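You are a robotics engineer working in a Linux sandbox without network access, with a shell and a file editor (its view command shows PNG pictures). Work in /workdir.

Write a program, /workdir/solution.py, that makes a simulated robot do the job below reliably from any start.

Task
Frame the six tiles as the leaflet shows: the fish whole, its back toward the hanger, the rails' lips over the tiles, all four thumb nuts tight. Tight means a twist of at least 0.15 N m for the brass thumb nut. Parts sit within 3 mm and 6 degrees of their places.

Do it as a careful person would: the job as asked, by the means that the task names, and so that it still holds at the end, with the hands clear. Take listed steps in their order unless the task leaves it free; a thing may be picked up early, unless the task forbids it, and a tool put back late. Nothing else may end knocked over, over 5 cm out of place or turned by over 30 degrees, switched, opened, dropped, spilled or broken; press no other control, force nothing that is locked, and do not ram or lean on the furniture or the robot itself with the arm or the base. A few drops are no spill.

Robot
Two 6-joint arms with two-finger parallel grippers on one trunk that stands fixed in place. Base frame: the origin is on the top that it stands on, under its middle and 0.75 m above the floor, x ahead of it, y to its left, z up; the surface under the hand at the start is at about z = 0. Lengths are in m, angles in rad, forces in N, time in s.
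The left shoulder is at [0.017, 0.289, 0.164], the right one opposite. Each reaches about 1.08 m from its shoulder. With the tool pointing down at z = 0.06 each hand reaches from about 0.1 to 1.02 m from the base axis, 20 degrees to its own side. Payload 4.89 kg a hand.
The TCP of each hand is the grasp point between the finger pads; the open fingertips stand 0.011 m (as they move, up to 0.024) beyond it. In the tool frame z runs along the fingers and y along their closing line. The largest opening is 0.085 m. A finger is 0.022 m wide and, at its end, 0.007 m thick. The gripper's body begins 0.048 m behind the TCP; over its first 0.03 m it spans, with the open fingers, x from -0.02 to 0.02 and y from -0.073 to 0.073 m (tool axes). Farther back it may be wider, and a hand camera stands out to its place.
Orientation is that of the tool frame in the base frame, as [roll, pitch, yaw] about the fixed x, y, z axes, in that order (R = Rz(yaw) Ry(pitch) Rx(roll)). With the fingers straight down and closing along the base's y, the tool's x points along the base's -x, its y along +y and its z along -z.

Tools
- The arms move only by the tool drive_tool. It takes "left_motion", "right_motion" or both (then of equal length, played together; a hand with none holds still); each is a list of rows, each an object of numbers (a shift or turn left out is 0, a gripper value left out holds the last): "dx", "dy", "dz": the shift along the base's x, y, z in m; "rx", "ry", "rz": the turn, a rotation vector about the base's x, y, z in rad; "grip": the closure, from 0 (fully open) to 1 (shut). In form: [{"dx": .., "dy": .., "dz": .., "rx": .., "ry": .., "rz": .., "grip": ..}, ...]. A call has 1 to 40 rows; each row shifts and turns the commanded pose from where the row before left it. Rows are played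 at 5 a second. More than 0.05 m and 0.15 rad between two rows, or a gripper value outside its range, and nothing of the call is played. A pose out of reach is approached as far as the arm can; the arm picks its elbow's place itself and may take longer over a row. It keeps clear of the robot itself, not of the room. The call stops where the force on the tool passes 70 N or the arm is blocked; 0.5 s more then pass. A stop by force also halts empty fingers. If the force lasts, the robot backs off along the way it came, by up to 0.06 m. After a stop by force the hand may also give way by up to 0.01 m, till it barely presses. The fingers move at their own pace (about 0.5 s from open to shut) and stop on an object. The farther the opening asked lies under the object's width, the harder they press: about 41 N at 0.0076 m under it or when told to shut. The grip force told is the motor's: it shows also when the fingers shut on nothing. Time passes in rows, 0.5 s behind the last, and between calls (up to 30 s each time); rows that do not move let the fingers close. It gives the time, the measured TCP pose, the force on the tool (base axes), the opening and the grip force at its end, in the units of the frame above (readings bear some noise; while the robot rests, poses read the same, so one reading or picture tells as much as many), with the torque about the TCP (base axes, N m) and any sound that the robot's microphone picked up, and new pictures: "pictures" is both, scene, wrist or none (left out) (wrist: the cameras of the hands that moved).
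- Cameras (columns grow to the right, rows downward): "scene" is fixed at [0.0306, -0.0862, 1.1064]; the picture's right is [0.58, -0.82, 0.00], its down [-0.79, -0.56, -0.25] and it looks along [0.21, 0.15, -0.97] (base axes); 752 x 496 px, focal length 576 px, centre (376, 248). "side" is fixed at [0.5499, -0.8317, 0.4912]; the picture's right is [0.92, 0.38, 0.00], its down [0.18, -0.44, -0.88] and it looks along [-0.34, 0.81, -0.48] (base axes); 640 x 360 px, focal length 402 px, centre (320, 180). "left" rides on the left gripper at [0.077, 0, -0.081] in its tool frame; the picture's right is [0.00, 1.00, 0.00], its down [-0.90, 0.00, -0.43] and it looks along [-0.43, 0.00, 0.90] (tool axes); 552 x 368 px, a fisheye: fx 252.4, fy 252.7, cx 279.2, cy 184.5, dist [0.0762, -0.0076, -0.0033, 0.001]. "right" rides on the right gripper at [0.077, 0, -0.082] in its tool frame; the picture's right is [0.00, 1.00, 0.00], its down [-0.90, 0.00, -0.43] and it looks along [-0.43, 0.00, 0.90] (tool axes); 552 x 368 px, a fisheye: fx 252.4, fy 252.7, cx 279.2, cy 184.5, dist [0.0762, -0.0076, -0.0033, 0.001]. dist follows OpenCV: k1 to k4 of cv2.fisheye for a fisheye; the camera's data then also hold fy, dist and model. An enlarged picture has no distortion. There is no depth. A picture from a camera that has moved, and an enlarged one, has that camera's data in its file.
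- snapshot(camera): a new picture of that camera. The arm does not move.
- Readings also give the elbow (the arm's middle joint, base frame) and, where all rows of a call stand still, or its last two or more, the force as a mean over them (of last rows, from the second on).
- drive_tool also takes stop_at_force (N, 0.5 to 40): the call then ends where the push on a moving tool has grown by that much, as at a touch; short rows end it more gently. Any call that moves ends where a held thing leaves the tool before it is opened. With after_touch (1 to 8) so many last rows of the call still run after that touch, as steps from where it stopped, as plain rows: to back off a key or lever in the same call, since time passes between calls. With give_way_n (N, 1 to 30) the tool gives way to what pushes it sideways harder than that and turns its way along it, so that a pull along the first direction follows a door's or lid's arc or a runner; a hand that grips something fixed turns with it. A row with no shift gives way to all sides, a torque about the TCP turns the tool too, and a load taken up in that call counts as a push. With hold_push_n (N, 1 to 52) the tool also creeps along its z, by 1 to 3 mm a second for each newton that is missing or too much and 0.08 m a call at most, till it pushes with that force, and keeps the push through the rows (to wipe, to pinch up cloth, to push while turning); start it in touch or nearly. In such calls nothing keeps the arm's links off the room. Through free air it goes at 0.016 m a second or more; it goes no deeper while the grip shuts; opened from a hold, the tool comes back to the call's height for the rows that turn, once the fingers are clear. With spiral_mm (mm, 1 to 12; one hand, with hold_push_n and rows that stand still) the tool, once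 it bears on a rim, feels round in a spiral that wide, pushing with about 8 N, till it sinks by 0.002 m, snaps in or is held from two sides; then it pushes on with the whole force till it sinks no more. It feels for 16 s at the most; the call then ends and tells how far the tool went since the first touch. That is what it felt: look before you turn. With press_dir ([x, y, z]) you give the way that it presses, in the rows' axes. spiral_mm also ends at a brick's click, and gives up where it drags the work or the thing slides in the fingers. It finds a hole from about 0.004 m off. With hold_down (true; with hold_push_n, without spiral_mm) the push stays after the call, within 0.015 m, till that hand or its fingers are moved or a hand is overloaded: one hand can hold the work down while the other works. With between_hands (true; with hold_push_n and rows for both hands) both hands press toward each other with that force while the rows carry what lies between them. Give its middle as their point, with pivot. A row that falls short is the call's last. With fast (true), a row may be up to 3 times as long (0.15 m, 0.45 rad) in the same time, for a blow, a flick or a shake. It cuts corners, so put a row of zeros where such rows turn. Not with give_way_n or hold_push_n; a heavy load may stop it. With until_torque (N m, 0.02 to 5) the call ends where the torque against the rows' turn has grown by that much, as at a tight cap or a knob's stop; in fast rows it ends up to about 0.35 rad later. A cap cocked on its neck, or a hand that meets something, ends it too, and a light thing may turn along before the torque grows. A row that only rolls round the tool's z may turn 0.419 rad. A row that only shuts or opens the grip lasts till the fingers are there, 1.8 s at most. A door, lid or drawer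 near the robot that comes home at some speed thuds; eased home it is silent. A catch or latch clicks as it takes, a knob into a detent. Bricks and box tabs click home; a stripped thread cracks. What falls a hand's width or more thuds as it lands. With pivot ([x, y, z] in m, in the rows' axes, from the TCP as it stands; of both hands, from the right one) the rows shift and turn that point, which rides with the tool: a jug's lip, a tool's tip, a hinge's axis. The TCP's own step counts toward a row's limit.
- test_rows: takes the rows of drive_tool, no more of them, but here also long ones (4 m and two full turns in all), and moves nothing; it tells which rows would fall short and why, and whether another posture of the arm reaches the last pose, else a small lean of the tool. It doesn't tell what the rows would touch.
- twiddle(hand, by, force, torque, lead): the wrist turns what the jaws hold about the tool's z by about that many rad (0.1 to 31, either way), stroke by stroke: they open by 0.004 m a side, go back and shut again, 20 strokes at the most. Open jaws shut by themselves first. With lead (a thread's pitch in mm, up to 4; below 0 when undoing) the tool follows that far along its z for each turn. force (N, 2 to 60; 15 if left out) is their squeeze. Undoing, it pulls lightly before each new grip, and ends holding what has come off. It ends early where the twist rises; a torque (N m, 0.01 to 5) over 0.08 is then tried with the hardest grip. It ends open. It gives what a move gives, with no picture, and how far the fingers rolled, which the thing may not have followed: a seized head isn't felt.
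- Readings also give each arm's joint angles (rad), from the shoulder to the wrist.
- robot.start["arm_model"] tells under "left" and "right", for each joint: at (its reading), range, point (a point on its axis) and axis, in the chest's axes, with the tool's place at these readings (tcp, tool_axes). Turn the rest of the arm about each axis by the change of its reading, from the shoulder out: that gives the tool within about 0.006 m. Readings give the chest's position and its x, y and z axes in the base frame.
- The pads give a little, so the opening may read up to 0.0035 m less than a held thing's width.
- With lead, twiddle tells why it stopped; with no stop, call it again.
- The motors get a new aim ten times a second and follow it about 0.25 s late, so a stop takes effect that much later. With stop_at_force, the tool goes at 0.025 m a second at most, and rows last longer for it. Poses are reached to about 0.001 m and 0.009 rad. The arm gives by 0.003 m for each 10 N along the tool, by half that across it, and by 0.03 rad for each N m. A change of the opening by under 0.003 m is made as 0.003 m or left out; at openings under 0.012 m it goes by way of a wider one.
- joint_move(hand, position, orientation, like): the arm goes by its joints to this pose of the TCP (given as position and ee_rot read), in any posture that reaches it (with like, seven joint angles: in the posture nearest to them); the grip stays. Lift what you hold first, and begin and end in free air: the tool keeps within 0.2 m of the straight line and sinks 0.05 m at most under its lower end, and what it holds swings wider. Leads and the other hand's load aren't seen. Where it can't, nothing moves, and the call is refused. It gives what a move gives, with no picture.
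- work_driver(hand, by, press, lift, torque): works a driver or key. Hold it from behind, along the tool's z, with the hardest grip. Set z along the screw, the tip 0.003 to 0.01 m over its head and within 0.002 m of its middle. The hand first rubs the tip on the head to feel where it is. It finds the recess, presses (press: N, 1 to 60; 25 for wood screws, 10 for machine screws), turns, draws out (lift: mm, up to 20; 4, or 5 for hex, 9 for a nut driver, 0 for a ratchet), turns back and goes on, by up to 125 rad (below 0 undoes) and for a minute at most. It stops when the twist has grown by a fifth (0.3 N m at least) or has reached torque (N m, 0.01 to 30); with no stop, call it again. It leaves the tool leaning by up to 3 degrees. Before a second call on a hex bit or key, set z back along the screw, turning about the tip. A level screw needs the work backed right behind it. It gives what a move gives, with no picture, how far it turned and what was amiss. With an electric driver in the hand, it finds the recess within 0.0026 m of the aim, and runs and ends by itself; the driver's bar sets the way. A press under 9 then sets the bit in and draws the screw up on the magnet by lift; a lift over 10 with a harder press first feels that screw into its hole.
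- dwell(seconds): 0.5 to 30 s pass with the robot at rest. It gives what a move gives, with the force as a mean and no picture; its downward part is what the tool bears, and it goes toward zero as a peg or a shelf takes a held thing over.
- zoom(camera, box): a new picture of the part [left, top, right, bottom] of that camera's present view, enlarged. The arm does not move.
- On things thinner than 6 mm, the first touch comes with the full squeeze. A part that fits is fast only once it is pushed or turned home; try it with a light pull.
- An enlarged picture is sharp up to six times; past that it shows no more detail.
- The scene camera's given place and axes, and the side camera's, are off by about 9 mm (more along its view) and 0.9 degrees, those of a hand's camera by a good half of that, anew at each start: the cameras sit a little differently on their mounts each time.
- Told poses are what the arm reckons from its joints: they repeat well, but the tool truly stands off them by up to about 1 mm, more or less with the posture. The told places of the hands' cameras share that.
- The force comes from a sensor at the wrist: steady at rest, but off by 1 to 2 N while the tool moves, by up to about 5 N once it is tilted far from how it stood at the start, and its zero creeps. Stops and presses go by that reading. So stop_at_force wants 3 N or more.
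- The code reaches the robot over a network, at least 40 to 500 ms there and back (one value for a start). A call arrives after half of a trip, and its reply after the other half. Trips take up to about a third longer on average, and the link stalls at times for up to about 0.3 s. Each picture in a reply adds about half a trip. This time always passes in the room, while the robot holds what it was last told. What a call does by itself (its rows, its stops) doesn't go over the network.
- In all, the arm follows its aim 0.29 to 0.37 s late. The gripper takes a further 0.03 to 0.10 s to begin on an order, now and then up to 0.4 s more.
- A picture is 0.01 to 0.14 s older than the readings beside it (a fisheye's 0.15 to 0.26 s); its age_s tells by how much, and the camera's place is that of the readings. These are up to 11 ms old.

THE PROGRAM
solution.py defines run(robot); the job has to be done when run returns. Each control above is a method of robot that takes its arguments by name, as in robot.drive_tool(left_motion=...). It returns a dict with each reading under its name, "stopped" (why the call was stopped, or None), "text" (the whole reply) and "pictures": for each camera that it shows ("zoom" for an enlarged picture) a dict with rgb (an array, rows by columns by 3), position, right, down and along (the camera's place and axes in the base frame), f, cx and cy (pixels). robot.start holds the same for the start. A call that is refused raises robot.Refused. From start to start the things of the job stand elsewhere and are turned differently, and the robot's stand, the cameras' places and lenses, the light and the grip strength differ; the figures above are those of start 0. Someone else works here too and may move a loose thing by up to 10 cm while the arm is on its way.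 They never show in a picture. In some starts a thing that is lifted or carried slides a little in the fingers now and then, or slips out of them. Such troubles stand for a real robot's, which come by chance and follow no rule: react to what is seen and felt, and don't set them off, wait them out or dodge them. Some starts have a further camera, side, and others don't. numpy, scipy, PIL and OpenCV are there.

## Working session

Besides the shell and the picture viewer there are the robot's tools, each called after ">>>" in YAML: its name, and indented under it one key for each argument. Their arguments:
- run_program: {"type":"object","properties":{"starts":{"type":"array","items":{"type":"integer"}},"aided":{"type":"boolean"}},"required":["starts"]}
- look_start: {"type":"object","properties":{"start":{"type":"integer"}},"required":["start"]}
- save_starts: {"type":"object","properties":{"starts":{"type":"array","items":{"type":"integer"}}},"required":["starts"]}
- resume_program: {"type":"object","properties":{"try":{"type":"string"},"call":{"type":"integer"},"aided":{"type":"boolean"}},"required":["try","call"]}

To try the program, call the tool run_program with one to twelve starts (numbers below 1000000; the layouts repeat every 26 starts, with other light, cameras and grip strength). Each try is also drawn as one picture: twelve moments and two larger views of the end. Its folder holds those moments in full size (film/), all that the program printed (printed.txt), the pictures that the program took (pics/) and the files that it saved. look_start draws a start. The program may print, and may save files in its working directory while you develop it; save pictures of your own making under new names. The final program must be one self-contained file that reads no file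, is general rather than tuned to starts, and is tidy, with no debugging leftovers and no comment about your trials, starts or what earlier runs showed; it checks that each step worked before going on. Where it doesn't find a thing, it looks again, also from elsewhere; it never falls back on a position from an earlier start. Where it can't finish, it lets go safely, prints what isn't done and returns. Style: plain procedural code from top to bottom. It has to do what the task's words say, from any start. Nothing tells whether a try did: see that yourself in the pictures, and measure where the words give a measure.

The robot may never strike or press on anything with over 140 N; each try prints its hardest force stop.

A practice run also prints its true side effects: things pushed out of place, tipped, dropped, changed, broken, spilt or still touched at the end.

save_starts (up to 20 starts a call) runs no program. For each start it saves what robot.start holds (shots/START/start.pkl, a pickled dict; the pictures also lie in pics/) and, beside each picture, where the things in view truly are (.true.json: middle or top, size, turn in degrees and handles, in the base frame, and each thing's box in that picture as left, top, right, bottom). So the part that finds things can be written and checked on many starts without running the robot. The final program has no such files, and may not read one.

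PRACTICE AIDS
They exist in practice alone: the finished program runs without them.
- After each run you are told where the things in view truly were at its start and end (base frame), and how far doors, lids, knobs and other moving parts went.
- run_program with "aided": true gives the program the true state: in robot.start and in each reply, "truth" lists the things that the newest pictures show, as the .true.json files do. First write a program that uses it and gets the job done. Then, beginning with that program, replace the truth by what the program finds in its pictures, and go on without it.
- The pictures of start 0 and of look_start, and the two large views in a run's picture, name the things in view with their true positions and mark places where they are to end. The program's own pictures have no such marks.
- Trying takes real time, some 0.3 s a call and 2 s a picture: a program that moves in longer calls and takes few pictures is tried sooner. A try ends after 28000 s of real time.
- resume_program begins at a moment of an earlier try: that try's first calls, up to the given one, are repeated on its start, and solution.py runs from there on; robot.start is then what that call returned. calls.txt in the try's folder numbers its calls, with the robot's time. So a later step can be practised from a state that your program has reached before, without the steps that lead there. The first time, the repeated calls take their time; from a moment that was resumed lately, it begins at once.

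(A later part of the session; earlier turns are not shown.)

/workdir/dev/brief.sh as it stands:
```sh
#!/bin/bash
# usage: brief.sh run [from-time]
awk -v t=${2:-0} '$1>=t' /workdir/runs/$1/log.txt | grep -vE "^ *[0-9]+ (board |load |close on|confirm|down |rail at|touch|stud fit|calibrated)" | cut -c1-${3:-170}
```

>>> run_program:
  starts: [3,10,20,21]
  aided: true

```text
start 3: the program ran to its end; ended at 1368 s after 800 calls; force stops 0; side effects: none; picture: runs/033_start3/film.png
truly, at the start (base frame, m): picture backboard middle [0.23, 0.011, 0.019], turned -148.0 degrees; blue picture tile middle [0.318, 0.308, 0.005], turned -101.0 degrees; pink picture tile middle [0.354, 0.414, 0.005], turned 175.0 degrees; yellow picture tile middle [0.268, 0.388, 0.005], turned -98.0 degrees; green picture tile middle [0.502, 0.33, 0.005], turned -158.0 degrees; purple picture tile middle [0.286, 0.182, 0.005], turned -80.0 degrees; orange picture tile middle [0.146, 0.275, 0.005], turned 134.0 degrees; short frame rail middle [0.4, -0.192, 0.008], turned 98.0 degrees; long frame rail middle [0.417, 0.158, 0.008], turned -90.0 degrees; short frame rail middle [0.162, -0.196, 0.008], turned 167.0 degrees; long frame rail middle [0.464, -0.059, 0.008], turned -83.0 degrees; brass thumb nut middle [0.412, -0.426, 0.007], turned -92.0 degrees; brass thumb nut middle [0.212, -0.306, 0.007], turned 52.0 degrees; brass thumb nut middle [0.521, -0.249, 0.007], turned -146.0 degrees; brass thumb nut middle [0.404, -0.323, 0.007], turned 40.0 degrees; tile picture leaflet middle [0.617, 0.013, 0.133], turned -93.0 degrees
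truly, at the end (base frame, m): picture backboard middle [0.227, 0.01, 0.019], turned -147.0 degrees; blue picture tile middle [0.277, 0.026, 0.019], turned -147.0 degrees; pink picture tile middle [0.236, -0.002, 0.019], turned -147.0 degrees; yellow picture tile middle [0.193, -0.03, 0.019], turned -147.0 degrees; green picture tile middle [0.25, 0.068, 0.019], turned -147.0 degrees; purple picture tile middle [0.207, 0.04, 0.019], turned -147.0 degrees; orange picture tile middle [0.165, 0.013, 0.019], turned -147.0 degrees; short frame rail middle [0.293, 0.066, 0.022], turned 123.0 degrees; long frame rail middle [0.254, -0.031, 0.021], turned 33.0 degrees; short frame rail middle [0.149, -0.027, 0.022], turned -57.0 degrees; long frame rail middle [0.188, 0.07, 0.021], turned -147.0 degrees; brass thumb nut middle [0.114, 0.024, 0.036], turned -98.0 degrees; brass thumb nut middle [0.181, -0.08, 0.036], turned -1.0 degrees; brass thumb nut middle [0.26, 0.119, 0.036], turned -179.0 degrees; brass thumb nut middle [0.328, 0.015, 0.036], turned 56.0 degrees; steel spindle middle [0.233, 0.689, 0.041], turned 90.0 degrees
The frame is finished.

start 10: the program ran to its end; ended at 1222 s after 716 calls; force stops 0; side effects: none; picture: runs/033_start10/film.png
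truly, at the start (base frame, m): picture backboard middle [0.259, -0.028, 0.019], turned -151.0 degrees; blue picture tile middle [0.41, 0.21, 0.005], turned -174.0 degrees; pink picture tile middle [0.431, 0.329, 0.005], turned 142.0 degrees; yellow picture tile middle [0.333, 0.228, 0.005], turned -8.0 degrees; green picture tile middle [0.172, 0.348, 0.005], turned -173.0 degrees; purple picture tile middle [0.338, 0.152, 0.005], turned -97.0 degrees; orange picture tile middle [0.266, 0.164, 0.005], turned -93.0 degrees; short frame rail middle [0.284, -0.249, 0.008], turned -2.0 degrees; long frame rail middle [0.46, 0.035, 0.008], turned -97.0 degrees; short frame rail middle [0.38, -0.376, 0.008], turned -85.0 degrees; long frame rail middle [0.433, -0.18, 0.008], turned 90.0 degrees; brass thumb nut middle [0.324, -0.185, 0.007], turned -109.0 degrees; brass thumb nut middle [0.206, -0.322, 0.007], turned 111.0 degrees; brass thumb nut middle [0.326, -0.358, 0.007], turned 3.0 degrees; brass thumb nut middle [0.253, -0.183, 0.007], turned -109.0 degrees; tile picture leaflet middle [0.622, -0.045, 0.133], turned -90.0 degrees
truly, at the end (base frame, m): picture backboard middle [0.259, -0.027, 0.019], turned -152.0 degrees; blue picture tile middle [0.311, -0.015, 0.019], turned -152.0 degrees; pink picture tile middle [0.266, -0.039, 0.019], turned -152.0 degrees; yellow picture tile middle [0.22, -0.064, 0.019], turned -152.0 degrees; green picture tile middle [0.287, 0.029, 0.019], turned -152.0 degrees; purple picture tile middle [0.241, 0.005, 0.019], turned -152.0 degrees; orange picture tile middle [0.197, -0.018, 0.019], turned -152.0 degrees; short frame rail middle [0.178, -0.057, 0.022], turned -62.0 degrees; long frame rail middle [0.225, 0.035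, 0.021], turned -152.0 degrees; short frame rail middle [0.329, 0.024, 0.022], turned 118.0 degrees; long frame rail middle [0.283, -0.07, 0.021], turned 28.0 degrees; brass thumb nut middle [0.206, -0.113, 0.036], turned -143.0 degrees; brass thumb nut middle [0.148, -0.004, 0.036], turned 60.0 degrees; brass thumb nut middle [0.36, -0.03, 0.036], turned -8.0 degrees; brass thumb nut middle [0.302, 0.078, 0.036], turned 110.0 degrees; steel spindle middle [0.233, 0.639, 0.041], turned 90.0 degrees
The frame is finished.

start 20: the program ran to its end; ended at 1315 s after 799 calls; force stops 0; side effects: none; picture: runs/033_start20/film.png
truly, at the start (base frame, m): picture backboard middle [0.316, -0.03, 0.019], turned -90.0 degrees; blue picture tile middle [0.465, -0.027, 0.005], turned -150.0 degrees; pink picture tile middle [0.137, -0.084, 0.005], turned 145.0 degrees; yellow picture tile middle [0.259, 0.174, 0.005], turned 54.0 degrees; green picture tile middle [0.305, 0.265, 0.005], turned 46.0 degrees; purple picture tile middle [0.171, 0.067, 0.005], turned 57.0 degrees; orange picture tile middle [0.354, 0.176, 0.005], turned -31.0 degrees; short frame rail middle [0.338, -0.253, 0.008], turned 80.0 degrees; long frame rail middle [0.445, 0.189, 0.008], turned -94.0 degrees; short frame rail middle [0.101, -0.274, 0.008], turned -30.0 degrees; long frame rail middle [0.433, -0.18, 0.008], turned 90.0 degrees; brass thumb nut middle [0.31, -0.385, 0.007], turned 121.0 degrees; brass thumb nut middle [0.496, -0.324, 0.007], turned -20.0 degrees; brass thumb nut middle [0.458, -0.436, 0.007], turned 151.0 degrees; brass thumb nut middle [0.36, -0.373, 0.007], turned 163.0 degrees; tile picture leaflet middle [0.616, -0.057, 0.133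], turned -88.0 degrees
truly, at the end (base frame, m): picture backboard middle [0.32, -0.022, 0.019], turned -91.0 degrees; blue picture tile middle [0.337, 0.028, 0.019], turned -91.0 degrees; pink picture tile middle [0.336, -0.023, 0.019], turned -91.0 degrees; yellow picture tile middle [0.334, -0.074, 0.019], turned -91.0 degrees; green picture tile middle [0.285, 0.031, 0.019], turned -91.0 degrees; purple picture tile middle [0.284, -0.021, 0.019], turned -91.0 degrees; orange picture tile middle [0.283, -0.072, 0.019], turned -91.0 degrees; short frame rail middle [0.311, 0.064, 0.022], turned 179.0 degrees; long frame rail middle [0.25, -0.021, 0.021], turned -91.0 degrees; short frame rail middle [0.308, -0.107, 0.022], turned -1.0 degrees; long frame rail middle [0.369, -0.023, 0.021], turned 89.0 degrees; brass thumb nut middle [0.249, 0.067, 0.036], turned 110.0 degrees; brass thumb nut middle [0.246, -0.108, 0.036], turned -37.0 degrees; brass thumb nut middle [0.372, 0.065, 0.036], turned 161.0 degrees; brass thumb nut middle [0.369, -0.11, 0.036], turned 130.0 degrees; steel spindle middle [0.233, 0.639, 0.041], turned 90.0 degrees
The frame is finished.

start 21: the program ran to its end; ended at 515 s after 318 calls; force stops 0; side effects: none; picture: runs/033_start21/film.png
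truly, at the start (base frame, m): picture backboard middle [0.343, 0.028, 0.019], turned -173.0 degrees; blue picture tile middle [0.093, 0.152, 0.005], turned -95.0 degrees; pink picture tile middle [0.206, 0.258, 0.005], turned 160.0 degrees; yellow picture tile middle [0.295, 0.314, 0.005], turned -152.0 degrees; green picture tile middle [0.545, 0.23, 0.005], turned 169.0 degrees; purple picture tile middle [0.294, 0.395, 0.005], turned 128.0 degrees; orange picture tile middle [0.358, 0.218, 0.005], turned -13.0 degrees; short frame rail middle [0.231, -0.173, 0.008], turned -159.0 degrees; long frame rail middle [0.484, 0.027, 0.008], turned -89.0 degrees; short frame rail middle [0.059, -0.198, 0.008], turned 10.0 degrees; long frame rail middle [0.399, -0.183, 0.008], turned 76.0 degrees; brass thumb nut middle [0.286, -0.316, 0.007], turned -108.0 degrees; brass thumb nut middle [0.352, -0.344, 0.007], turned -131.0 degrees; brass thumb nut middle [0.281, -0.439, 0.007], turned 6.0 degrees; brass thumb nut middle [0.425, -0.348, 0.007], turned -107.0 degrees; tile picture leaflet middle [0.619, -0.03, 0.133], turned -90.0 degrees
truly, at the end (base frame, m): picture backboard middle [0.343, 0.028, 0.019], turned -173.0 degrees; blue picture tile middle [0.395, 0.02, 0.019], turned -173.0 degrees; pink picture tile middle [0.345, 0.014, 0.019], turned -173.0 degrees; yellow picture tile middle [0.294, 0.008, 0.019], turned -173.0 degrees; green picture tile middle [0.389, 0.07, 0.019], turned -173.0 degrees; purple picture tile middle [0.339, 0.064, 0.019], turned -173.0 degrees; orange picture tile middle [0.289, 0.057, 0.019], turned -173.0 degrees; short frame rail middle [0.256, 0.029, 0.022], turned -83.0 degrees; long frame rail middle [0.514, 0.028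, 0.014], turned -90.0 degrees; short frame rail middle [0.427, 0.049, 0.022], turned 97.0 degrees; long frame rail middle [0.399, -0.183, 0.008], turned 76.0 degrees; brass thumb nut middle [0.286, -0.316, 0.007], turned -108.0 degrees; brass thumb nut middle [0.352, -0.344, 0.007], turned -131.0 degrees; brass thumb nut middle [0.281, -0.439, 0.007], turned 6.0 degrees; brass thumb nut middle [0.425, -0.348, 0.007], turned -107.0 degrees; small turntable leaflet middle [0.429, 0.86, 0.133], turned -90.0 degrees
Not done: long rail at the back, long rail at the belly, thumb nut 1, thumb nut 2, thumb nut 3, thumb nut 4
```

```bash
cd /workdir; dev/brief.sh 033_start21 380 200; tail -12 runs/033_start21/log.txt | cut -c1-200
```

```text
 395 slot orange tile [10.0, 1.1, -1.1, -0.2, 0.3, -0.1] 0.975
 401 nudge [1.0, 0.0] 10.1 0.716
 407 slot orange tile [-0.7, 1.1, -0.9, -0.4, 0.4, 0.1] 0.9
 407 STATE 252 short rail at the tail real 232
 407 plan short rail at the tail left [0.232, -0.172, 0.033, -2.785, -0.0, 0.0] [0.257, 0.029, 0.047, -1.45, -0.0, 0.0] 1 0
 438 slot short rail at the tail [-0.5, -0.7, 0.7, 0.1, 0.6, -0.1] 0.805
 438 STATE 274 short rail at the tail real 251
 438 plan short rail at the head left [0.06, -0.198, 0.033, -2.97, -0.0, 0.0] [0.425, 0.049, 0.047, -1.45, -0.0, 0.0] 1 0
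 470 slot short rail at the head [0.0, -0.4, 0.7, 0.0, -0.1, -0.0] 0.8
 470 STATE 296 long rail at the back real 271
 470 plan long rail at the back left [0.483, 0.027, 0.033, -1.543, -0.0, 0.0] [0.348, -0.02, 0.047, 0.118, -0.0, 0.0] 1 0
 482 STOP stopped in row 2 (left hand): the held thing left the tool; the commanded pose is now the measured one
 482 DROPPED long rail [0.483, 0.026, 0.085, -1.547, -0.002, 0.006]
 482 MISLAID [483.3, 26.2, 85.4, 0.2, -0.3, -88.6] True
 482 STATE 304 long rail at the back real 276
 502 examine long rail None [513.3, 29.2, 7.5, 0.0, 0.0, 90.0] [510.0, 28.6, 21.3, -105.1, 105.2, -36.5] 0.717
 502 STATE 316 long rail at the back real 289
 502 STATE 316 long rail at the back real 289
 502 STATE 316 long rail at the back real 289
 502 STATE 316 long rail at the back real 289
 502 STATE 316 long rail at the back real 289
 502 STATE 316 long rail at the back real 289
 502 STATE 316 long rail at the back real 289
 502 STATE 316 long rail at the back real 289
 502 STATE 316 long rail at the back real 289
 502 STATE 316 long rail at the back real 289
 502 STATE 316 long rail at the back real 289
 502 STATE 316 long rail at the back real 289
 502 STATE 316 long rail at the back real 289
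 502 STATE 316 long rail at the back real 289
 502 STATE 316 long rail at the back real 289
 502 STATE 316 long rail at the back real 289
 502 STATE 316 long rail at the back real 289
 502 STATE 316 long rail at the back real 289
 502 STATE 316 long rail at the back real 289
 502 STATE 316 long rail at the back real 289
 502 STATE 316 long rail at the back real 290
 502 STATE 316 long rail at the back real 290
 502 STATE 316 long rail at the back real 290
 502 STATE 316 long rail at the back real 290
 502 STATE 316 long rail at the back real 290
 502 STATE 316 long rail at the back real 290
 502 STATE 316 long rail at the back real 290
 502 STATE 316 long rail at the back real 290
 502 STATE 316 long rail at the back real 289
 502 STATE 316 long rail at the back real 289
 502 STATE 316 long rail at the back real 289
 502 STATE 316 long rail at the back real 289
 502 STATE 316 long rail at the back real 290
 502 STATE 316 long rail at the back real 290
 502 STATE 316 long rail at the back real 290
 502 STATE 316 long rail at the back real 290
 502 STATE 316 long rail at the back real 290
 502 STATE 316 long rail at the back real 290
 502 STATE 316 long rail at the back real 290
 502 STATE 316 long rail at the back real 290
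```

```bash
cd /workdir; for s in 3 10 20; do echo == $s; dev/brief.sh 033_start$s 0 170 | grep -v STATE; done
```

```text
== 3
 128 plan pink tile left [0.353, 0.416, 0.026, -0.096, -0.0, 0.0] [0.239, -0.002, 0.04, 0.557, -0.0, 0.0] 1 0
 169 slot pink tile [-0.3, -0.6, -0.6, -0.2, 0.1, -0.0] 0.798
 169 plan blue tile left [0.316, 0.308, 0.026, 1.389, -0.0, 0.0] [0.282, 0.025, 0.04, 0.558, -0.0, 0.0] 1 0
 185 STOP stopped in row 17 (left hand): the held thing left the tool; the commanded pose is now the measured one
 185 DROPPED tile [0.282, 0.027, 0.085, 0.564, -0.005, 0.007]
 185 MISLAID [281.8, 26.7, 85.2, 0.4, -0.2, 32.3] True
 226 examine tile blue [289.1, 51.5, 19.2, -153.5, 80.7, 5.8] [291.2, 51.0, 25.5, -81.7, -154.5, -4.1] 0.793
 226 plan detour left [0.291, 0.051, 0.037, -0.973, 0.0, -0.001] [0.379, -0.029, 0.021, -0.973, -0.087, 0.0] 0.721 None
 243 set down [380.6, -29.5, 1.3, -0.4, 0.8, -145.7] True 0.952
 251 slot pink tile [-0.0, -0.7, -0.2, -0.0, 0.4, -0.3] 0.875
 251 plan blue tile left [0.381, -0.029, 0.026, -2.544, -0.0, 0.0] [0.282, 0.025, 0.04, -2.585, -0.0, 0.0] 1 0
 276 slot blue tile [1.6, -0.6, -1.1, -0.2, -0.0, -0.0] 0.9
 276 plan detour left [0.268, 0.387, 0.024, -0.128, 0.262, 0.0] [0.262, 0.33, 0.024, -0.128, 0.262, 0.0] 1 None
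 297 set down [261.5, 330.8, 0.2, 0.4, -0.3, -97.0] True 0.213
 299 plan yellow tile right [0.262, 0.331, 0.026, 1.448, -0.0, 0.0] [0.193, -0.03, 0.04, 0.557, -0.0, 0.0] 1 0
 322 STOP stopped in row 13 (right hand): the held thing left the tool; the commanded pose is now the measured one
 322 DROPPED tile [0.22, 0.106, 0.085, 0.892, 0.003, -0.002]
 322 MISLAID [219.5, 106.0, 85.1, -0.2, 0.1, 51.1] True
 349 examine tile yellow [220.2, 134.6, 5.0, -0.0, -0.0, -124.8] [222.0, 135.1, 6.8, 1.9, -17.2, -122.1] 0.713
 349 plan detour right [0.218, 0.14, 0.028, 2.612, 0.521, 0.108] [0.2, 0.18, 0.023, 2.558, 0.262, 0.0] 1 None
 373 set down [200.4, 180.2, 1.6, -0.9, 1.9, -123.3] True 0.808
 396 slot pink tile [-0.0, -0.7, -0.2, -0.0, -0.1, -0.1] 0.898
 400 slot blue tile [1.3, -0.7, -0.6, -0.3, 0.0, -0.0] 0.9
 400 plan yellow tile left [0.2, 0.18, 0.026, -2.151, -0.0, 0.0] [0.193, -0.03, 0.04, -2.584, -0.0, 0.0] 1 0
 427 slot yellow tile [1.2, -0.7, -0.4, 0.0, 0.5, 0.1] 0.623
 433 nudge [1.0, 0.0] 1.36 -0.243
 437 slot yellow tile [-0.6, -0.7, -0.4, 0.3, 0.5, -0.0] 0.866
 437 plan purple tile left [0.287, 0.183, 0.026, 0.181, -0.0, 0.0] [0.209, 0.044, 0.04, -1.013, -0.0, 0.0] 1 0
 465 slot purple tile [-0.5, 0.9, -0.2, -0.3, 0.1, 0.0] 0.687
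 465 plan green tile left [0.5, 0.329, 0.026, -1.206, -0.0, 0.0] [0.259, 0.075, 0.04, -1.014, -0.0, 0.0] 1 0
 498 slot green tile [-7.9, 0.9, -0.6, -0.0, -0.1, 0.1] 0.769
 505 nudge [-1.0, 0.0] 7.91 1.32
 510 slot green tile [0.4, 1.2, -0.7, -0.4, 0.0, 0.1] 0.849
 510 plan orange tile right [0.146, 0.277, 0.026, 2.334, -0.0, 0.0] [0.159, 0.021, 0.04, 3.702, -0.0, 0.0] 0.945 0
 551 slot orange tile [-0.6, -8.8, -0.7, 0.6, 0.9, -0.6] 0.826
 557 nudge [0.0, -1.0] 9.17 1.24
 562 slot orange tile [-0.6, 0.6, -0.2, -0.2, 0.6, -0.1] 0.839
 562 plan short rail at the head right [0.398, -0.19, 0.033, 1.713, -0.0, 0.0] [0.296, 0.064, 0.047, 2.133, -0.0, 0.0] 1 0
 590 slot short rail at the head [0.3, -0.9, 0.7, 0.3, 0.5, -0.0] 0.781
 590 plan short rail at the tail left [0.164, -0.195, 0.033, -3.374, -0.0, 0.0] [0.152, -0.026, 0.047, -1.006, -0.0, 0.0] 1 0
 637 slot short rail at the tail [0.5, -0.6, 0.3, 0.0, 0.3, -0.1] 0.772
 637 plan long rail at the belly left [0.462, -0.058, 0.033, -1.441, -0.0, 0.0] [0.19, 0.07, 0.047, -2.576, -0.0, 0.0] 1 0
 661 rubbed [-0.227, 0.614, 6.745, 0.402, 4.0, 1.593] [1.6, -0.9, -0.1] [0.09, 0.09, 0.07]
 667 slot long rail at the belly [0.6, 0.0, 0.2, 0.1, 0.5, -0.1] 0.693
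 667 plan long rail at the back left [0.415, 0.159, 0.033, -1.573, -0.0, 0.0] [0.252, -0.028, 0.047, 0.572, -0.0, 0.0] 1 0
 691 rubbed [-0.061, 0.123, -0.148, 0.151, 1.0, 5.593] [0.0, -0.2, 5.9] [0.2, 0.09, 0.14]
 696 slot long rail at the back [0.8, 0.0, -0.1, 0.2, 0.6, -0.1] 0.699
 696 plan thumb nut 1 left [0.212, -0.305, 0.029, 0.0, -0.0, 0.0] [0.181, -0.079, 0.058, -0.126, -0.0, 0.0] 1 2.44
 827 run down 38.9 True [0.0, 0.2, -6.4, 11.0, 0.0, 3.185]
 830 tight [0.1, 0.17, 0.2, 0.27] 0.01
 834 slot thumb nut 1 [0.3, 0.3, 0.3, 0.6, 0.2, -0.0] 0.549
 834 plan thumb nut 4 right [0.404, -0.324, 0.029, 0.0, -0.0, 0.0] [0.327, 0.017, 0.058, 0.57, -0.0, 0.0] 1 2.44
 967 run down 37.9 True [0.0, -0.4, -6.3, 12.0, 0.0, 2.0]
 974 tight [0.1, 0.04, 0.1, 0.16, 0.2, 0.21, 0.24] -0.01
 977 slot thumb nut 4 [1.6, -1.0, 0.8, 0.2, 0.7, 0.0] 0.656
 977 plan thumb nut 2 right [0.522, -0.25, 0.029, 0.349, -0.0, 0.0] [0.263, 0.12, 0.058, 0.57, -0.0, 0.0] 1 2.44
1102 run down 38.4 True [0.1, -0.2, -5.0, 10.0, -6.0, 1.0]
1122 tight [0.06, 0.05, 0.16, 0.18, 0.22, 0.17, 0.17, 0.15, 0.11, 0.07, 0.06, 0.14, 0.11, 0.02, 0.15, 0.22, 0.22, 0.18, 0.18] -0.01
1126 slot thumb nut 2 [1.0, 0.2, -0.2, 0.1, 0.0, 0.0] 0.567
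1126 plan thumb nut 3 right [0.413, -0.426, 0.029, 0.349, -0.0, 0.0] [0.115, 0.026, 0.058, 0.573, -0.0, 0.0] 0.69 0.785
1345 run down 38.1 True [0.1, -0.2, -6.0, 14.0, 1.0, -3.185]
1358 tight [0.21, 0.17, 0.15, 0.09, 0.02, 0.12, 0.23, 0.2, 0.19, 0.13, 0.13, 0.24] -0.02
1362 slot thumb nut 3 [-0.3, 0.5, -0.5, -0.3, -0.6, -0.0] 0.784
== 10
 137 plan pink tile left [0.432, 0.328, 0.026, -0.652, -0.0, 0.0] [0.268, -0.041, 0.04, 0.499, -0.0, 0.0] 1 0
 181 slot pink tile [0.4, -0.5, 0.0, 0.2, 0.1, 0.2] 0.796
 181 plan blue tile left [0.409, 0.21, 0.026, 0.102, -0.0, 0.0] [0.312, -0.018, 0.04, 0.501, -0.0, 0.0] 1 0
 208 slot blue tile [0.4, -0.0, -0.7, 0.2, -0.4, 0.0] 0.92
 208 plan yellow tile left [0.333, 0.228, 0.026, -0.138, -0.0, 0.0] [0.22, -0.068, 0.04, -2.642, -0.0, 0.0] 1 0
 237 slot yellow tile [0.2, 0.9, -0.4, 0.4, 0.6, -0.1] 0.847
 237 plan purple tile left [0.337, 0.151, 0.026, -0.112, -0.0, 0.0] [0.24, 0.005, 0.04, -1.071, -0.0, 0.0] 1 0
 266 slot purple tile [-0.9, 1.3, -1.0, 0.9, 0.0, 0.0] 0.775
 266 plan detour left [0.173, 0.338, 0.024, 1.674, -0.785, 0.0] [0.171, 0.29, 0.024, 1.674, -0.785, 0.0] 1 None
 288 set down [170.1, 300.2, -0.0, 0.4, -0.3, -174.0] True -0.012
 291 plan green tile right [0.17, 0.3, 0.026, 1.676, -0.0, 0.0] [0.293, 0.033, 0.04, 2.071, -0.0, 0.0] 1 0
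 334 slot green tile [-9.3, 0.6, -0.7, 0.1, -0.0, -0.2] 0.569
 340 nudge [-1.0, 0.0] 9.38 0.436
 344 slot green tile [0.7, 0.7, -0.4, -0.2, -0.2, 0.2] 0.515
 344 plan orange tile right [0.266, 0.164, 0.026, 1.528, -0.0, 0.0] [0.192, -0.012, 0.04, 0.498, -0.0, 0.0] 1 0
 366 slot orange tile [-0.4, -8.8, -0.2, 0.1, 0.3, -0.1] 0.736
 372 nudge [0.0, -1.0] 8.85 0.936
 376 slot orange tile [-0.1, 0.6, -0.1, 0.4, 0.2, -0.0] 0.665
 376 plan short rail at the tail right [0.285, -0.247, 0.033, -0.033, -0.0, 0.0] [0.179, -0.058, 0.047, -1.071, -0.0, 0.0] 1 0
 400 slot short rail at the tail [-0.1, -0.8, -0.5, 0.2, 0.2, 0.2] 0.681
 400 plan short rail at the head right [0.38, -0.375, 0.033, -1.486, -0.0, 0.0] [0.329, 0.023, 0.047, 2.067, -0.0, 0.0] 1 0
 428 slot short rail at the head [0.4, -0.4, -0.2, 0.2, 0.2, -0.2] 0.689
 428 plan long rail at the belly right [0.459, 0.034, 0.033, 1.456, -0.0, 0.0] [0.226, 0.035, 0.047, 0.501, -0.0, 0.0] 1 0
 451 slot long rail at the belly [-0.4, 0.0, -0.5, -0.0, 0.1, -0.0] 0.778
 451 plan long rail at the back right [0.432, -0.18, 0.033, 1.57, -0.0, 0.0] [0.282, -0.069, 0.047, 0.499, -0.0, 0.0] 1 0
 476 slot long rail at the back [-0.4, -0.2, -0.2, 0.2, -0.2, 0.0] 0.788
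 476 plan thumb nut 1 right [0.254, -0.184, 0.029, 0.349, -0.0, 0.0] [0.208, -0.114, 0.058, 0.5, -0.0, 0.0] 1 2.44
 486 STOP stopped in row 1 (right hand): the held thing left the tool; the commanded pose is now the measured one
 486 DROPPED nut [0.252, -0.18, 0.085, 0.355, -0.004, 0.004]
 486 MISLAID [251.8, -179.5, 85.2, 0.2, -0.2, 20.3] True
 504 examine nut None [257.7, -220.7, 7.0, 0.0, 0.0, 0.0] [260.2, -222.6, -3.9, -0.8, 0.1, 8.3] 0.758
 504 plan thumb nut 1 right [0.26, -0.223, 0.029, -0.164, -0.0, 0.0] [0.208, -0.114, 0.058, 0.5, -0.0, 0.0] 1 2.44
 541 run down 4.89 False [0.5, 0.1, 1.0, -5.0, 5.0, 2.185]
 545 slot thumb nut 1 [1.9, -0.4, 2.9, 0.1, 0.2, 0.0] 0.298
 545 MISLAID [207.2, -114.0, 29.0, -0.0, -0.0, -151.6] True
 579 examine nut None [206.6, -112.1, 35.4, -1.5, 20.0, -114.3] [207.1, -113.1, 43.2, -105.9, 143.7, -0.1] 0.682
 579 plan handover left [0.204, -0.124, 0.053, 1.325, -0.785, -0.023] [0.194, -0.198, 0.025, 2.007, 0.873, 0.0] 0.716 None
 642 handed over True [0.1, 2.4, 1.1] [-0.04, -0.14, 0.07]
 655 set down [199.9, -210.2, 0.3, 0.1, -0.1, 35.2] True 0.365
 657 plan thumb nut 1 right [0.325, -0.184, 0.029, 2.094, -0.0, 0.0] [0.207, -0.114, 0.058, 2.24, -0.0, 0.0] 1 2.44
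 785 run down 38.5 True [0.1, -0.4, -6.1, 19.0, 5.0, 2.0]
 790 tight [0.19, 0.13, 0.1, 0.15, 0.27] 0
 793 slot thumb nut 1 [-0.3, 0.6, 0.5, -0.4, -0.0, -0.0] 0.651
 793 plan thumb nut 4 right [0.326, -0.357, 0.029, 1.745, -0.0, 0.0] [0.36, -0.029, 0.058, 1.894, -0.0, 0.0] 1 2.44
 919 run down 37.9 True [0.4, -0.2, -6.3, 16.0, 2.0, 3.0]
 924 tight [0.11, 0.15, 0.18, 0.19, 0.3] -0.01
 927 slot thumb nut 4 [0.4, 0.2, 1.1, -0.8, 0.8, 0.0] 0.64
 927 plan thumb nut 2 left [0.2, -0.21, 0.029, 0.615, -0.0, 0.0] [0.303, 0.079, 0.058, 0.502, -0.0, 0.0] 1 2.44
1059 run down 38.6 True [-0.5, -0.4, -6.9, 63.0, -2.0, 3.185]
1060 tight [0.34] 0.02
1064 slot thumb nut 2 [0.3, 0.1, -0.5, -0.3, -0.5, 0.0] 0.779
1064 plan thumb nut 3 left [0.206, -0.321, 0.029, 1.396, -0.0, 0.0] [0.149, -0.006, 0.058, 0.851, -0.0, 0.0] 1 1.75
1207 run down 38.2 True [0.2, 0.5, -6.3, 19.0, -2.0, -2.0]
1209 tight [0.23, 0.26] 0.02
1212 slot thumb nut 3 [-0.3, 0.2, 0.1, 0.4, -0.7, -0.0] 0.8
== 20
 128 plan pink tile right [0.138, -0.083, 0.026, 0.955, -0.0, 0.0] [0.332, -0.03, 0.04, 3.142, -0.0, 0.0] 1 0
 164 slot pink tile [0.1, -1.0, -1.6, -0.3, 0.1, -0.0] 0.739
 164 plan blue tile right [0.465, -0.026, 0.026, 0.513, -0.0, 0.0] [0.332, 0.022, 0.04, 1.57, -0.0, 0.0] 1 0
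 191 slot blue tile [-0.1, -0.4, -0.7, 0.1, 0.1, -0.2] 0.765
 191 plan yellow tile right [0.26, 0.174, 0.026, 0.945, -0.0, 0.0] [0.332, -0.082, 0.04, -1.571, -0.0, 0.0] 1 0
 222 slot yellow tile [-0.9, -0.7, 0.3, 0.2, 0.9, 0.0] 0.943
 222 plan purple tile right [0.17, 0.067, 0.026, -0.57, -0.0, 0.0] [0.278, -0.03, 0.04, 3.142, -0.0, 0.0] 1 0
 253 slot purple tile [-0.6, 0.5, -0.7, 0.3, 0.1, 0.2] 0.839
 253 plan green tile left [0.306, 0.266, 0.026, 0.807, -0.0, 0.0] [0.27, 0.022, 0.04, -1.571, -0.0, 0.0] 1 0
 292 slot green tile [-0.6, -9.0, -1.1, 0.2, 0.7, -0.2] 0.873
 298 nudge [0.0, -1.0] 9.12 0.938
 302 slot green tile [-1.0, 0.6, -0.7, 0.1, 1.1, 0.0] 0.898
 302 plan orange tile left [0.355, 0.176, 0.026, -2.118, -0.0, 0.0] [0.279, -0.089, 0.04, -3.148, -0.0, 0.0] 1 0
 328 slot orange tile [8.2, 0.3, -0.3, -0.2, -0.6, -0.2] 0.652
 334 nudge [1.0, 0.0] 8.26 0.819
 339 slot orange tile [-0.7, 0.1, -0.5, -0.1, -0.2, -0.0] 0.793
 339 plan short rail at the tail left [0.338, -0.253, 0.033, -1.754, -0.0, 0.0] [0.305, -0.114, 0.047, -3.15, -0.0, 0.0] 1 0
 365 rubbed [-0.392, 0.114, 2.152, -2.888, 0.0, 3.593] [-1.7, -1.3, 7.6] [0.06, 0.05, -0.02]
 372 rubbed [0.008, -1.286, 2.052, -2.888, 2.0, 0.593] [0.9, 0.0, 9.1] [0.23, 0.01, -0.07]
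 384 rubbed [-0.439, 0.362, 2.405, -0.643, -2.0, -0.593] [-2.7, 1.2, 5.9] [0.07, 0.03, 0.05]
 392 rubbed [0.061, -0.338, 2.105, -0.643, 0.0, -0.593] [-1.1, 1.9, 10.0] [0.22, 0.05, 0.0]
 406 rubbed [-0.437, -2.092, 1.826, -1.7, -0.0, -5.593] [-1.6, 2.6, 10.3] [0.23, 0.05, 0.01]
 423 rubbed [-0.028, -2.833, 4.613, -0.292, 4.0, 11.593] [0.7, -4.7, 9.8] [-0.09, 0.09, 0.06]
 436 rubbed [-0.946, 0.918, 2.842, 2.291, 0.0, -12.593] [-1.3, 1.8, 7.3] [0.13, 0.08, 0.05]
 444 rubbed [0.154, 0.618, 2.542, 2.291, 0.0, -15.593] [-1.5, 5.2, 10.5] [0.32, 0.0, -0.02]
 452 set down [340.9, -254.2, -2.2, -0.0, -0.0, 79.3] True -2.19
 458 slot pink tile [0.5, -0.4, -0.2, -0.2, 0.4, -0.2] 0.9
 462 slot blue tile [1.3, 0.3, -1.0, -0.2, 0.5, -0.2] 0.925
 466 slot yellow tile [1.4, 1.1, -0.6, -0.2, 0.5, -0.0] 0.925
 472 nudge [1.0, 0.0] 1.51 0.868
 477 slot yellow tile [-0.5, 1.2, -0.3, 0.0, 0.6, -0.1] 0.924
 483 nudge [0.0, 1.0] 1.25 0.592
 487 slot yellow tile [-0.5, -0.6, -0.3, 0.1, 0.4, -0.0] 0.898
 491 slot purple tile [-0.0, 0.4, -0.2, 0.1, 0.5, 0.2] 0.851
 495 slot green tile [-0.0, 0.7, -1.4, -0.0, 0.5, 0.2] 0.65
 499 slot orange tile [1.4, 0.6, -0.6, 0.4, 0.5, 0.0] 0.83
 505 nudge [1.0, 0.0] 1.5 0.597
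 509 slot orange tile [-0.6, 0.6, -0.5, 0.0, 0.8, 0.1] 0.816
 509 plan short rail at the head left [0.339, -0.254, 0.033, -1.758, -0.0, 0.0] [0.309, 0.063, 0.047, -0.009, -0.0, 0.0] 1 0
 533 slot short rail at the head [-0.6, -0.7, 0.7, 0.3, -0.4, -0.0] 0.904
 533 plan detour left [0.066, -0.254, 0.029, -0.526, -0.0, 0.0] [0.106, -0.218, 0.029, -0.526, -0.0, 0.0] 1 None
 549 set down [139.8, -239.3, -0.3, 0.1, 0.1, -30.0] True -0.194
 551 plan short rail at the tail left [0.141, -0.237, 0.033, -0.524, -0.0, 0.0] [0.307, -0.107, 0.047, -0.008, -0.0, 0.0] 1 0
 576 slot short rail at the tail [0.4, -0.6, 1.0, -0.3, 0.6, 0.2] 0.732
 576 plan long rail at the back left [0.433, -0.18, 0.033, 1.566, -0.0, 0.0] [0.367, -0.023, 0.047, 1.562, -0.0, 0.0] 1 0
 602 rubbed [-0.69, -0.6, 1.489, -3.841, -2.0, 3.593] [-2.2, -0.9, 4.8] [-0.07, -0.06, -0.04]
 608 slot long rail at the back [0.1, -0.1, 0.1, -0.2, 0.3, -0.0] 0.933
 608 plan long rail at the belly left [0.446, 0.189, 0.033, 1.5, -0.0, 0.0] [0.249, -0.022, 0.047, 1.563, -0.0, 0.0] 1 0
 634 rubbed [-1.064, -0.207, 0.881, 0.258, 0.0, -3.593] [-3.5, -0.1, 12.0] [0.05, -0.19, 0.02]
 637 slot long rail at the belly [0.1, 0.0, 0.7, -0.4, -0.4, 0.3] 0.819
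 637 plan thumb nut 1 right [0.359, -0.372, 0.029, 0.0, -0.0, 0.0] [0.369, -0.109, 0.058, 0.167, -0.0, 0.0] 1 2.44
 769 run down 38.3 True [-0.1, -1.0, -7.5, 11.0, 2.0, 2.185]
 774 tight [0.05, 0.16, 0.19, 0.22, 0.21, 0.18] 0
 778 slot thumb nut 1 [-0.6, -1.6, 0.4, 0.7, -0.1, 0.0] 0.596
 778 plan thumb nut 3 right [0.496, -0.324, 0.029, -0.0, -0.0, 0.0] [0.248, -0.11, 0.058, 0.521, -0.0, 0.0] 1 2.44
 905 run down 38.4 True [-0.5, 0.0, -5.1, 19.0, -1.0, 5.185]
 944 not tight [0.09, 0.01, 0.13, 0.23, 0.23, 0.17, 0.15, 0.13, 0.09, 0.05, 0.08, 0.11, 0.07, 0.02, 0.13, 0.23, 0.21, 0.17, 0.15, 0.12, 0.07, 0.03, 0.11, 0.04, 0.05, 0.1,
 948 slot thumb nut 3 [-0.3, -1.3, 0.6, -0.7, 0.1, -0.0] 0.819
 960 slot thumb nut 3 [0.3, -0.2, -0.9, -1.2, 0.1, 0.0] 0.736
 971 run down 0.185 True [-0.6, 0.9, -0.6, 7.0, -4.0, 1.0]
1001 tight [-0.02, 0.1, 0.21, 0.2, 0.15, 0.11, 0.07, 0.04, -0.01, 0.11, 0.22, 0.03, 0.07, 0.19, 0.19, 0.16, 0.15, 0.09, 0.05, -0.01, 0.09, 0.19, 0.05, 0.03, 0.12, 0.24] 0
1004 slot thumb nut 3 [-0.6, -0.9, -0.5, -0.2, 0.2, -0.0] 0.808
1004 plan thumb nut 4 right [0.458, -0.436, 0.029, 0.0, -0.0, 0.0] [0.372, 0.063, 0.058, 0.521, -0.0, 0.0] 1 2.44
1139 run down 38.2 True [-0.4, 0.3, -6.4, 9.0, 1.0, -2.0]
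1141 tight [0.21, 0.25] 0
1144 slot thumb nut 4 [0.9, -1.8, 0.6, 0.8, 0.1, 0.0] 0.648
1144 plan thumb nut 2 left [0.31, -0.383, 0.029, 1.047, -0.0, 0.0] [0.248, 0.065, 0.058, 1.218, -0.0, 0.0] 1 2.44
1286 run down 38.1 True [-0.3, 0.2, -6.7, 9.0, -3.0, 2.185]
1301 tight [0.16, 0.22, 0.18, 0.13, 0.08, 0.07, 0.05, 0.14, 0.2, 0.22, 0.19, 0.12, 0.25] -0.02
1305 slot thumb nut 2 [-0.7, -0.1, -0.8, 0.1, -0.2, -0.0] 0.826
```

```bash
cd /workdir; awk '$1>=195 && $1<=228' runs/033_start20/log.txt | cut -c1-170; awk '$1>=305 && $1<=460' runs/033_start20/log.txt | cut -c1-170; awk '$1>=551 && $1<=580' runs/033_start20/log.txt | cut -c1-170
```

```text
 195 confirm tile yellow 0.954 [-0.6, 0.3, -0.4, -0.0, 0.0, 0.2]
 203 close on right [0.399, 0.147, -0.16, -3.094, -5.0, -0.593] 0.048 25.2
 210 load [0.8, 0.2, -1.2, 0.0, 0.8, -0.0] 0.954
 210 board [-0.0, 0.4, -0.4, -0.1, 0.0, -0.0] 0.893 0.797 [-0.148, 0.029, 0.088]
 215 load [0.7, 0.3, -1.0, 0.0, 0.9, -0.1] 0.907
 215 board [0.2, -0.1, -0.3, 0.1, 0.1, -0.0] 0.882 0.884 [-0.02, 0.082, 0.014]
 218 down -0.897 -1.2 [-1.77, -1.747] [2.1, -3.1, 3.3]
 222 board [0.1, -0.1, -0.3, 0.0, -0.0, 0.1] 0.891 0.866 [-0.112, 0.024, 0.127]
 222 slot yellow tile [-0.9, -0.7, 0.3, 0.2, 0.9, 0.0] 0.943
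 222 STATE 151 purple tile real 132
 222 plan purple tile right [0.17, 0.067, 0.026, -0.57, -0.0, 0.0] [0.278, -0.03, 0.04, 3.142, -0.0, 0.0] 1 0
 226 confirm tile purple 0.956 [-0.1, -0.5, -0.8, 0.1, -0.0, -0.2]
 306 confirm tile orange 0.939 [0.0, -0.2, -0.7, 0.0, -0.0, 0.3]
 312 close on left [-0.367, 0.25, 0.74, -1.96, 2.0, 3.593] 0.048 24.8
 318 load [2.4, 0.7, -1.3, 0.1, 0.9, 0.1] 0.954
 318 board [0.1, -0.3, -0.0, -0.0, 0.1, 0.0] 0.83 0.972 [0.022, 0.005, 0.004]
 322 load [2.4, 0.6, -1.5, 0.1, 1.1, -0.1] 0.865
 322 board [0.1, -0.2, 0.2, -0.1, -0.1, -0.0] 0.853 0.937 [0.069, -0.004, 0.035]
 325 down -0.61 -0.61 [0.332, 0.757] [-3.9, 2.0, 5.5]
 328 board [0.1, 0.4, 0.0, 0.1, 0.1, 0.0] 0.822 0.969 [0.021, -0.007, 0.068]
 328 slot orange tile [8.2, 0.3, -0.3, -0.2, -0.6, -0.2] 0.652
 334 nudge [1.0, 0.0] 8.26 0.819
 339 board [-0.5, 0.1, -0.2, -0.0, 0.2, -0.2] 0.853 0.953 [0.079, 0.039, 0.074]
 339 slot orange tile [-0.7, 0.1, -0.5, -0.1, -0.2, -0.0] 0.793
 339 STATE 235 short rail at the tail real 208
 339 plan short rail at the tail left [0.338, -0.253, 0.033, -1.754, -0.0, 0.0] [0.305, -0.114, 0.047, -3.15, -0.0, 0.0] 1 0
 346 confirm short rail None 0.71 [0.1, -0.2, 0.3, 0.0, -0.0, 0.3]
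 350 close on left [-0.125, -0.021, -0.394, 1.808, 0.0, 0.593] 0.026 25.6
 356 load [2.0, 0.7, 1.6, 0.1, 1.1, -0.1] 0.902
 356 board [-0.1, -0.2, 0.2, 0.1, -0.0, 0.1] 0.817 0.921 [-0.072, 0.046, -0.056]
 359 rail at [-0.292, -0.086, 23.552, -5.888, 0.0, 3.593] [-0.8, -1.9, -0.9] [-0.11, 0.08, -0.11]
 365 rubbed [-0.392, 0.114, 2.152, -2.888, 0.0, 3.593] [-1.7, -1.3, 7.6] [0.06, 0.05, -0.02]
 367 rail at [-0.392, -0.086, 2.052, -2.888, 0.0, -3.593] [-2.3, 2.8, 15.3] [0.3, 0.13, 0.0]
 372 rubbed [0.008, -1.286, 2.052, -2.888, 2.0, 0.593] [0.9, 0.0, 9.1] [0.23, 0.01, -0.07]
 375 load [1.8, 0.7, 1.7, 0.1, 0.8, -0.0] 0.923
 375 board [-0.5, 0.2, -0.2, 0.2, 0.3, 0.0] 0.779 0.876 [-0.061, 0.038, -0.015]
 378 rail at [0.361, 0.462, 24.405, -2.643, 2.0, 3.593] [0.2, -0.1, 1.0] [-0.01, -0.02, -0.03]
 384 rubbed [-0.439, 0.362, 2.405, -0.643, -2.0, -0.593] [-2.7, 1.2, 5.9] [0.07, 0.03, 0.05]
 386 rail at [-0.439, 0.262, 2.305, -0.643, 0.0, -3.593] [0.7, 0.3, 1.1] [-0.05, 0.06, 0.0]
 392 rubbed [0.061, -0.338, 2.105, -0.643, 0.0, -0.593] [-1.1, 1.9, 10.0] [0.22, 0.05, 0.0]
 394 load [1.9, 0.7, 1.7, 0.1, 1.0, 0.0] 0.903
 394 board [-1.4, 0.8, -0.4, 0.2, 0.4, 0.2] 0.801 0.849 [-0.026, -0.016, -0.012]
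 398 rail at [-0.037, -0.492, 11.426, -3.7, 0.0, -0.593] [0.2, 0.3, 1.1] [-0.07, 0.0, -0.02]
 400 rail at [-0.337, -1.992, 10.526, -3.7, -2.0, -0.593] [0.6, 0.3, -1.0] [-0.05, 0.07, -0.01]
 406 rubbed [-0.437, -2.092, 1.826, -1.7, -0.0, -5.593] [-1.6, 2.6, 10.3] [0.23, 0.05, 0.01]
 408 load [2.3, 0.7, 1.9, 0.0, 1.9, 0.0] 0.867
 408 board [-0.2, -0.1, -0.4, 0.1, 0.3, 0.1] 0.798 0.856 [-0.188, -0.016, -0.115]
 412 load [2.3, 0.7, 1.9, 0.0, 1.8, 0.0] 0.855
 412 board [0.2, 0.0, -0.2, 0.2, 0.4, -0.1] 0.81 0.87 [0.221, 0.041, 0.2]
 415 rail at [0.272, -1.133, 11.013, -0.292, -4.0, 5.593] [-0.5, -2.1, 2.6] [-0.1, 0.22, 0.03]
 417 rail at [0.272, -2.133, 9.613, -0.292, 0.0, 5.593] [0.7, -1.8, -2.2] [-0.19, 0.04, 0.02]
 423 rubbed [-0.028, -2.833, 4.613, -0.292, 4.0, 11.593] [0.7, -4.7, 9.8] [-0.09, 0.09, 0.06]
 425 load [2.4, 0.3, 2.4, -0.1, 2.0, 0.3] 0.521
 425 board doubtful 0.605 0.48
 425 board [-2.7, 0.3, 0.8, -0.0, -0.1, -0.2] 0.605 0.646 [0.29, 0.003, -0.226]
 430 rail at [0.254, 0.718, 23.342, -1.709, -3.0, -3.593] [0.3, -0.5, -0.2] [-0.09, 0.04, -0.06]
 436 rubbed [-0.946, 0.918, 2.842, 2.291, 0.0, -12.593] [-1.3, 1.8, 7.3] [0.13, 0.08, 0.05]
 438 rail at [-0.646, 0.718, 2.842, 2.291, -2.0, -12.593] [-0.1, 0.7, 1.1] [0.05, 0.03, -0.02]
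 444 rubbed [0.154, 0.618, 2.542, 2.291, 0.0, -15.593] [-1.5, 5.2, 10.5] [0.32, 0.0, -0.02]
 452 set down [340.9, -254.2, -2.2, -0.0, -0.0, 79.3] True -2.19
 454 STATE 305 pink tile real 303
 458 board [-2.6, 0.9, -0.1, 0.0, 0.1, -0.0] 0.806 0.925 [-0.05, -0.099, -0.075]
 458 slot pink tile [0.5, -0.4, -0.2, -0.2, 0.4, -0.2] 0.9
 458 STATE 309 blue tile real 305
 551 STATE 388 short rail at the tail real 356
 551 plan short rail at the tail left [0.141, -0.237, 0.033, -0.524, -0.0, 0.0] [0.307, -0.107, 0.047, -0.008, -0.0, 0.0] 1 0
 555 confirm short rail None 0.679 [-0.2, 0.6, 0.5, -0.0, -0.0, -0.4]
 560 close on left [0.106, -0.217, 0.106, -2.112, 2.0, 1.593] 0.026 24.6
 565 load [0.7, 0.7, 0.7, 0.1, 0.4, -0.3] 0.926
 565 board [0.4, 0.3, -0.5, 0.1, 0.2, -0.1] 0.726 0.894 [0.646, 0.048, -0.177]
 570 rail at [0.547, -0.491, 9.433, 3.013, -0.0, 3.593] [0.1, -0.7, -0.7] [0.1, 0.0, -0.03]
 572 rail at [0.347, -0.891, 1.133, 3.013, 0.0, 4.593] [-1.0, 1.0, 5.8] [0.13, 0.03, -0.03]
 576 board doubtful 0.639 0.352
 576 board [0.2, -0.3, 0.2, -0.1, -0.2, 0.1] 0.639 0.913 [-0.289, -0.026, -0.831]
 576 slot short rail at the tail [0.4, -0.6, 1.0, -0.3, 0.6, 0.2] 0.732
 576 STATE 410 long rail at the back real 371
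 576 plan long rail at the back left [0.433, -0.18, 0.033, 1.566, -0.0, 0.0] [0.367, -0.023, 0.047, 1.562, -0.0, 0.0] 1 0
```

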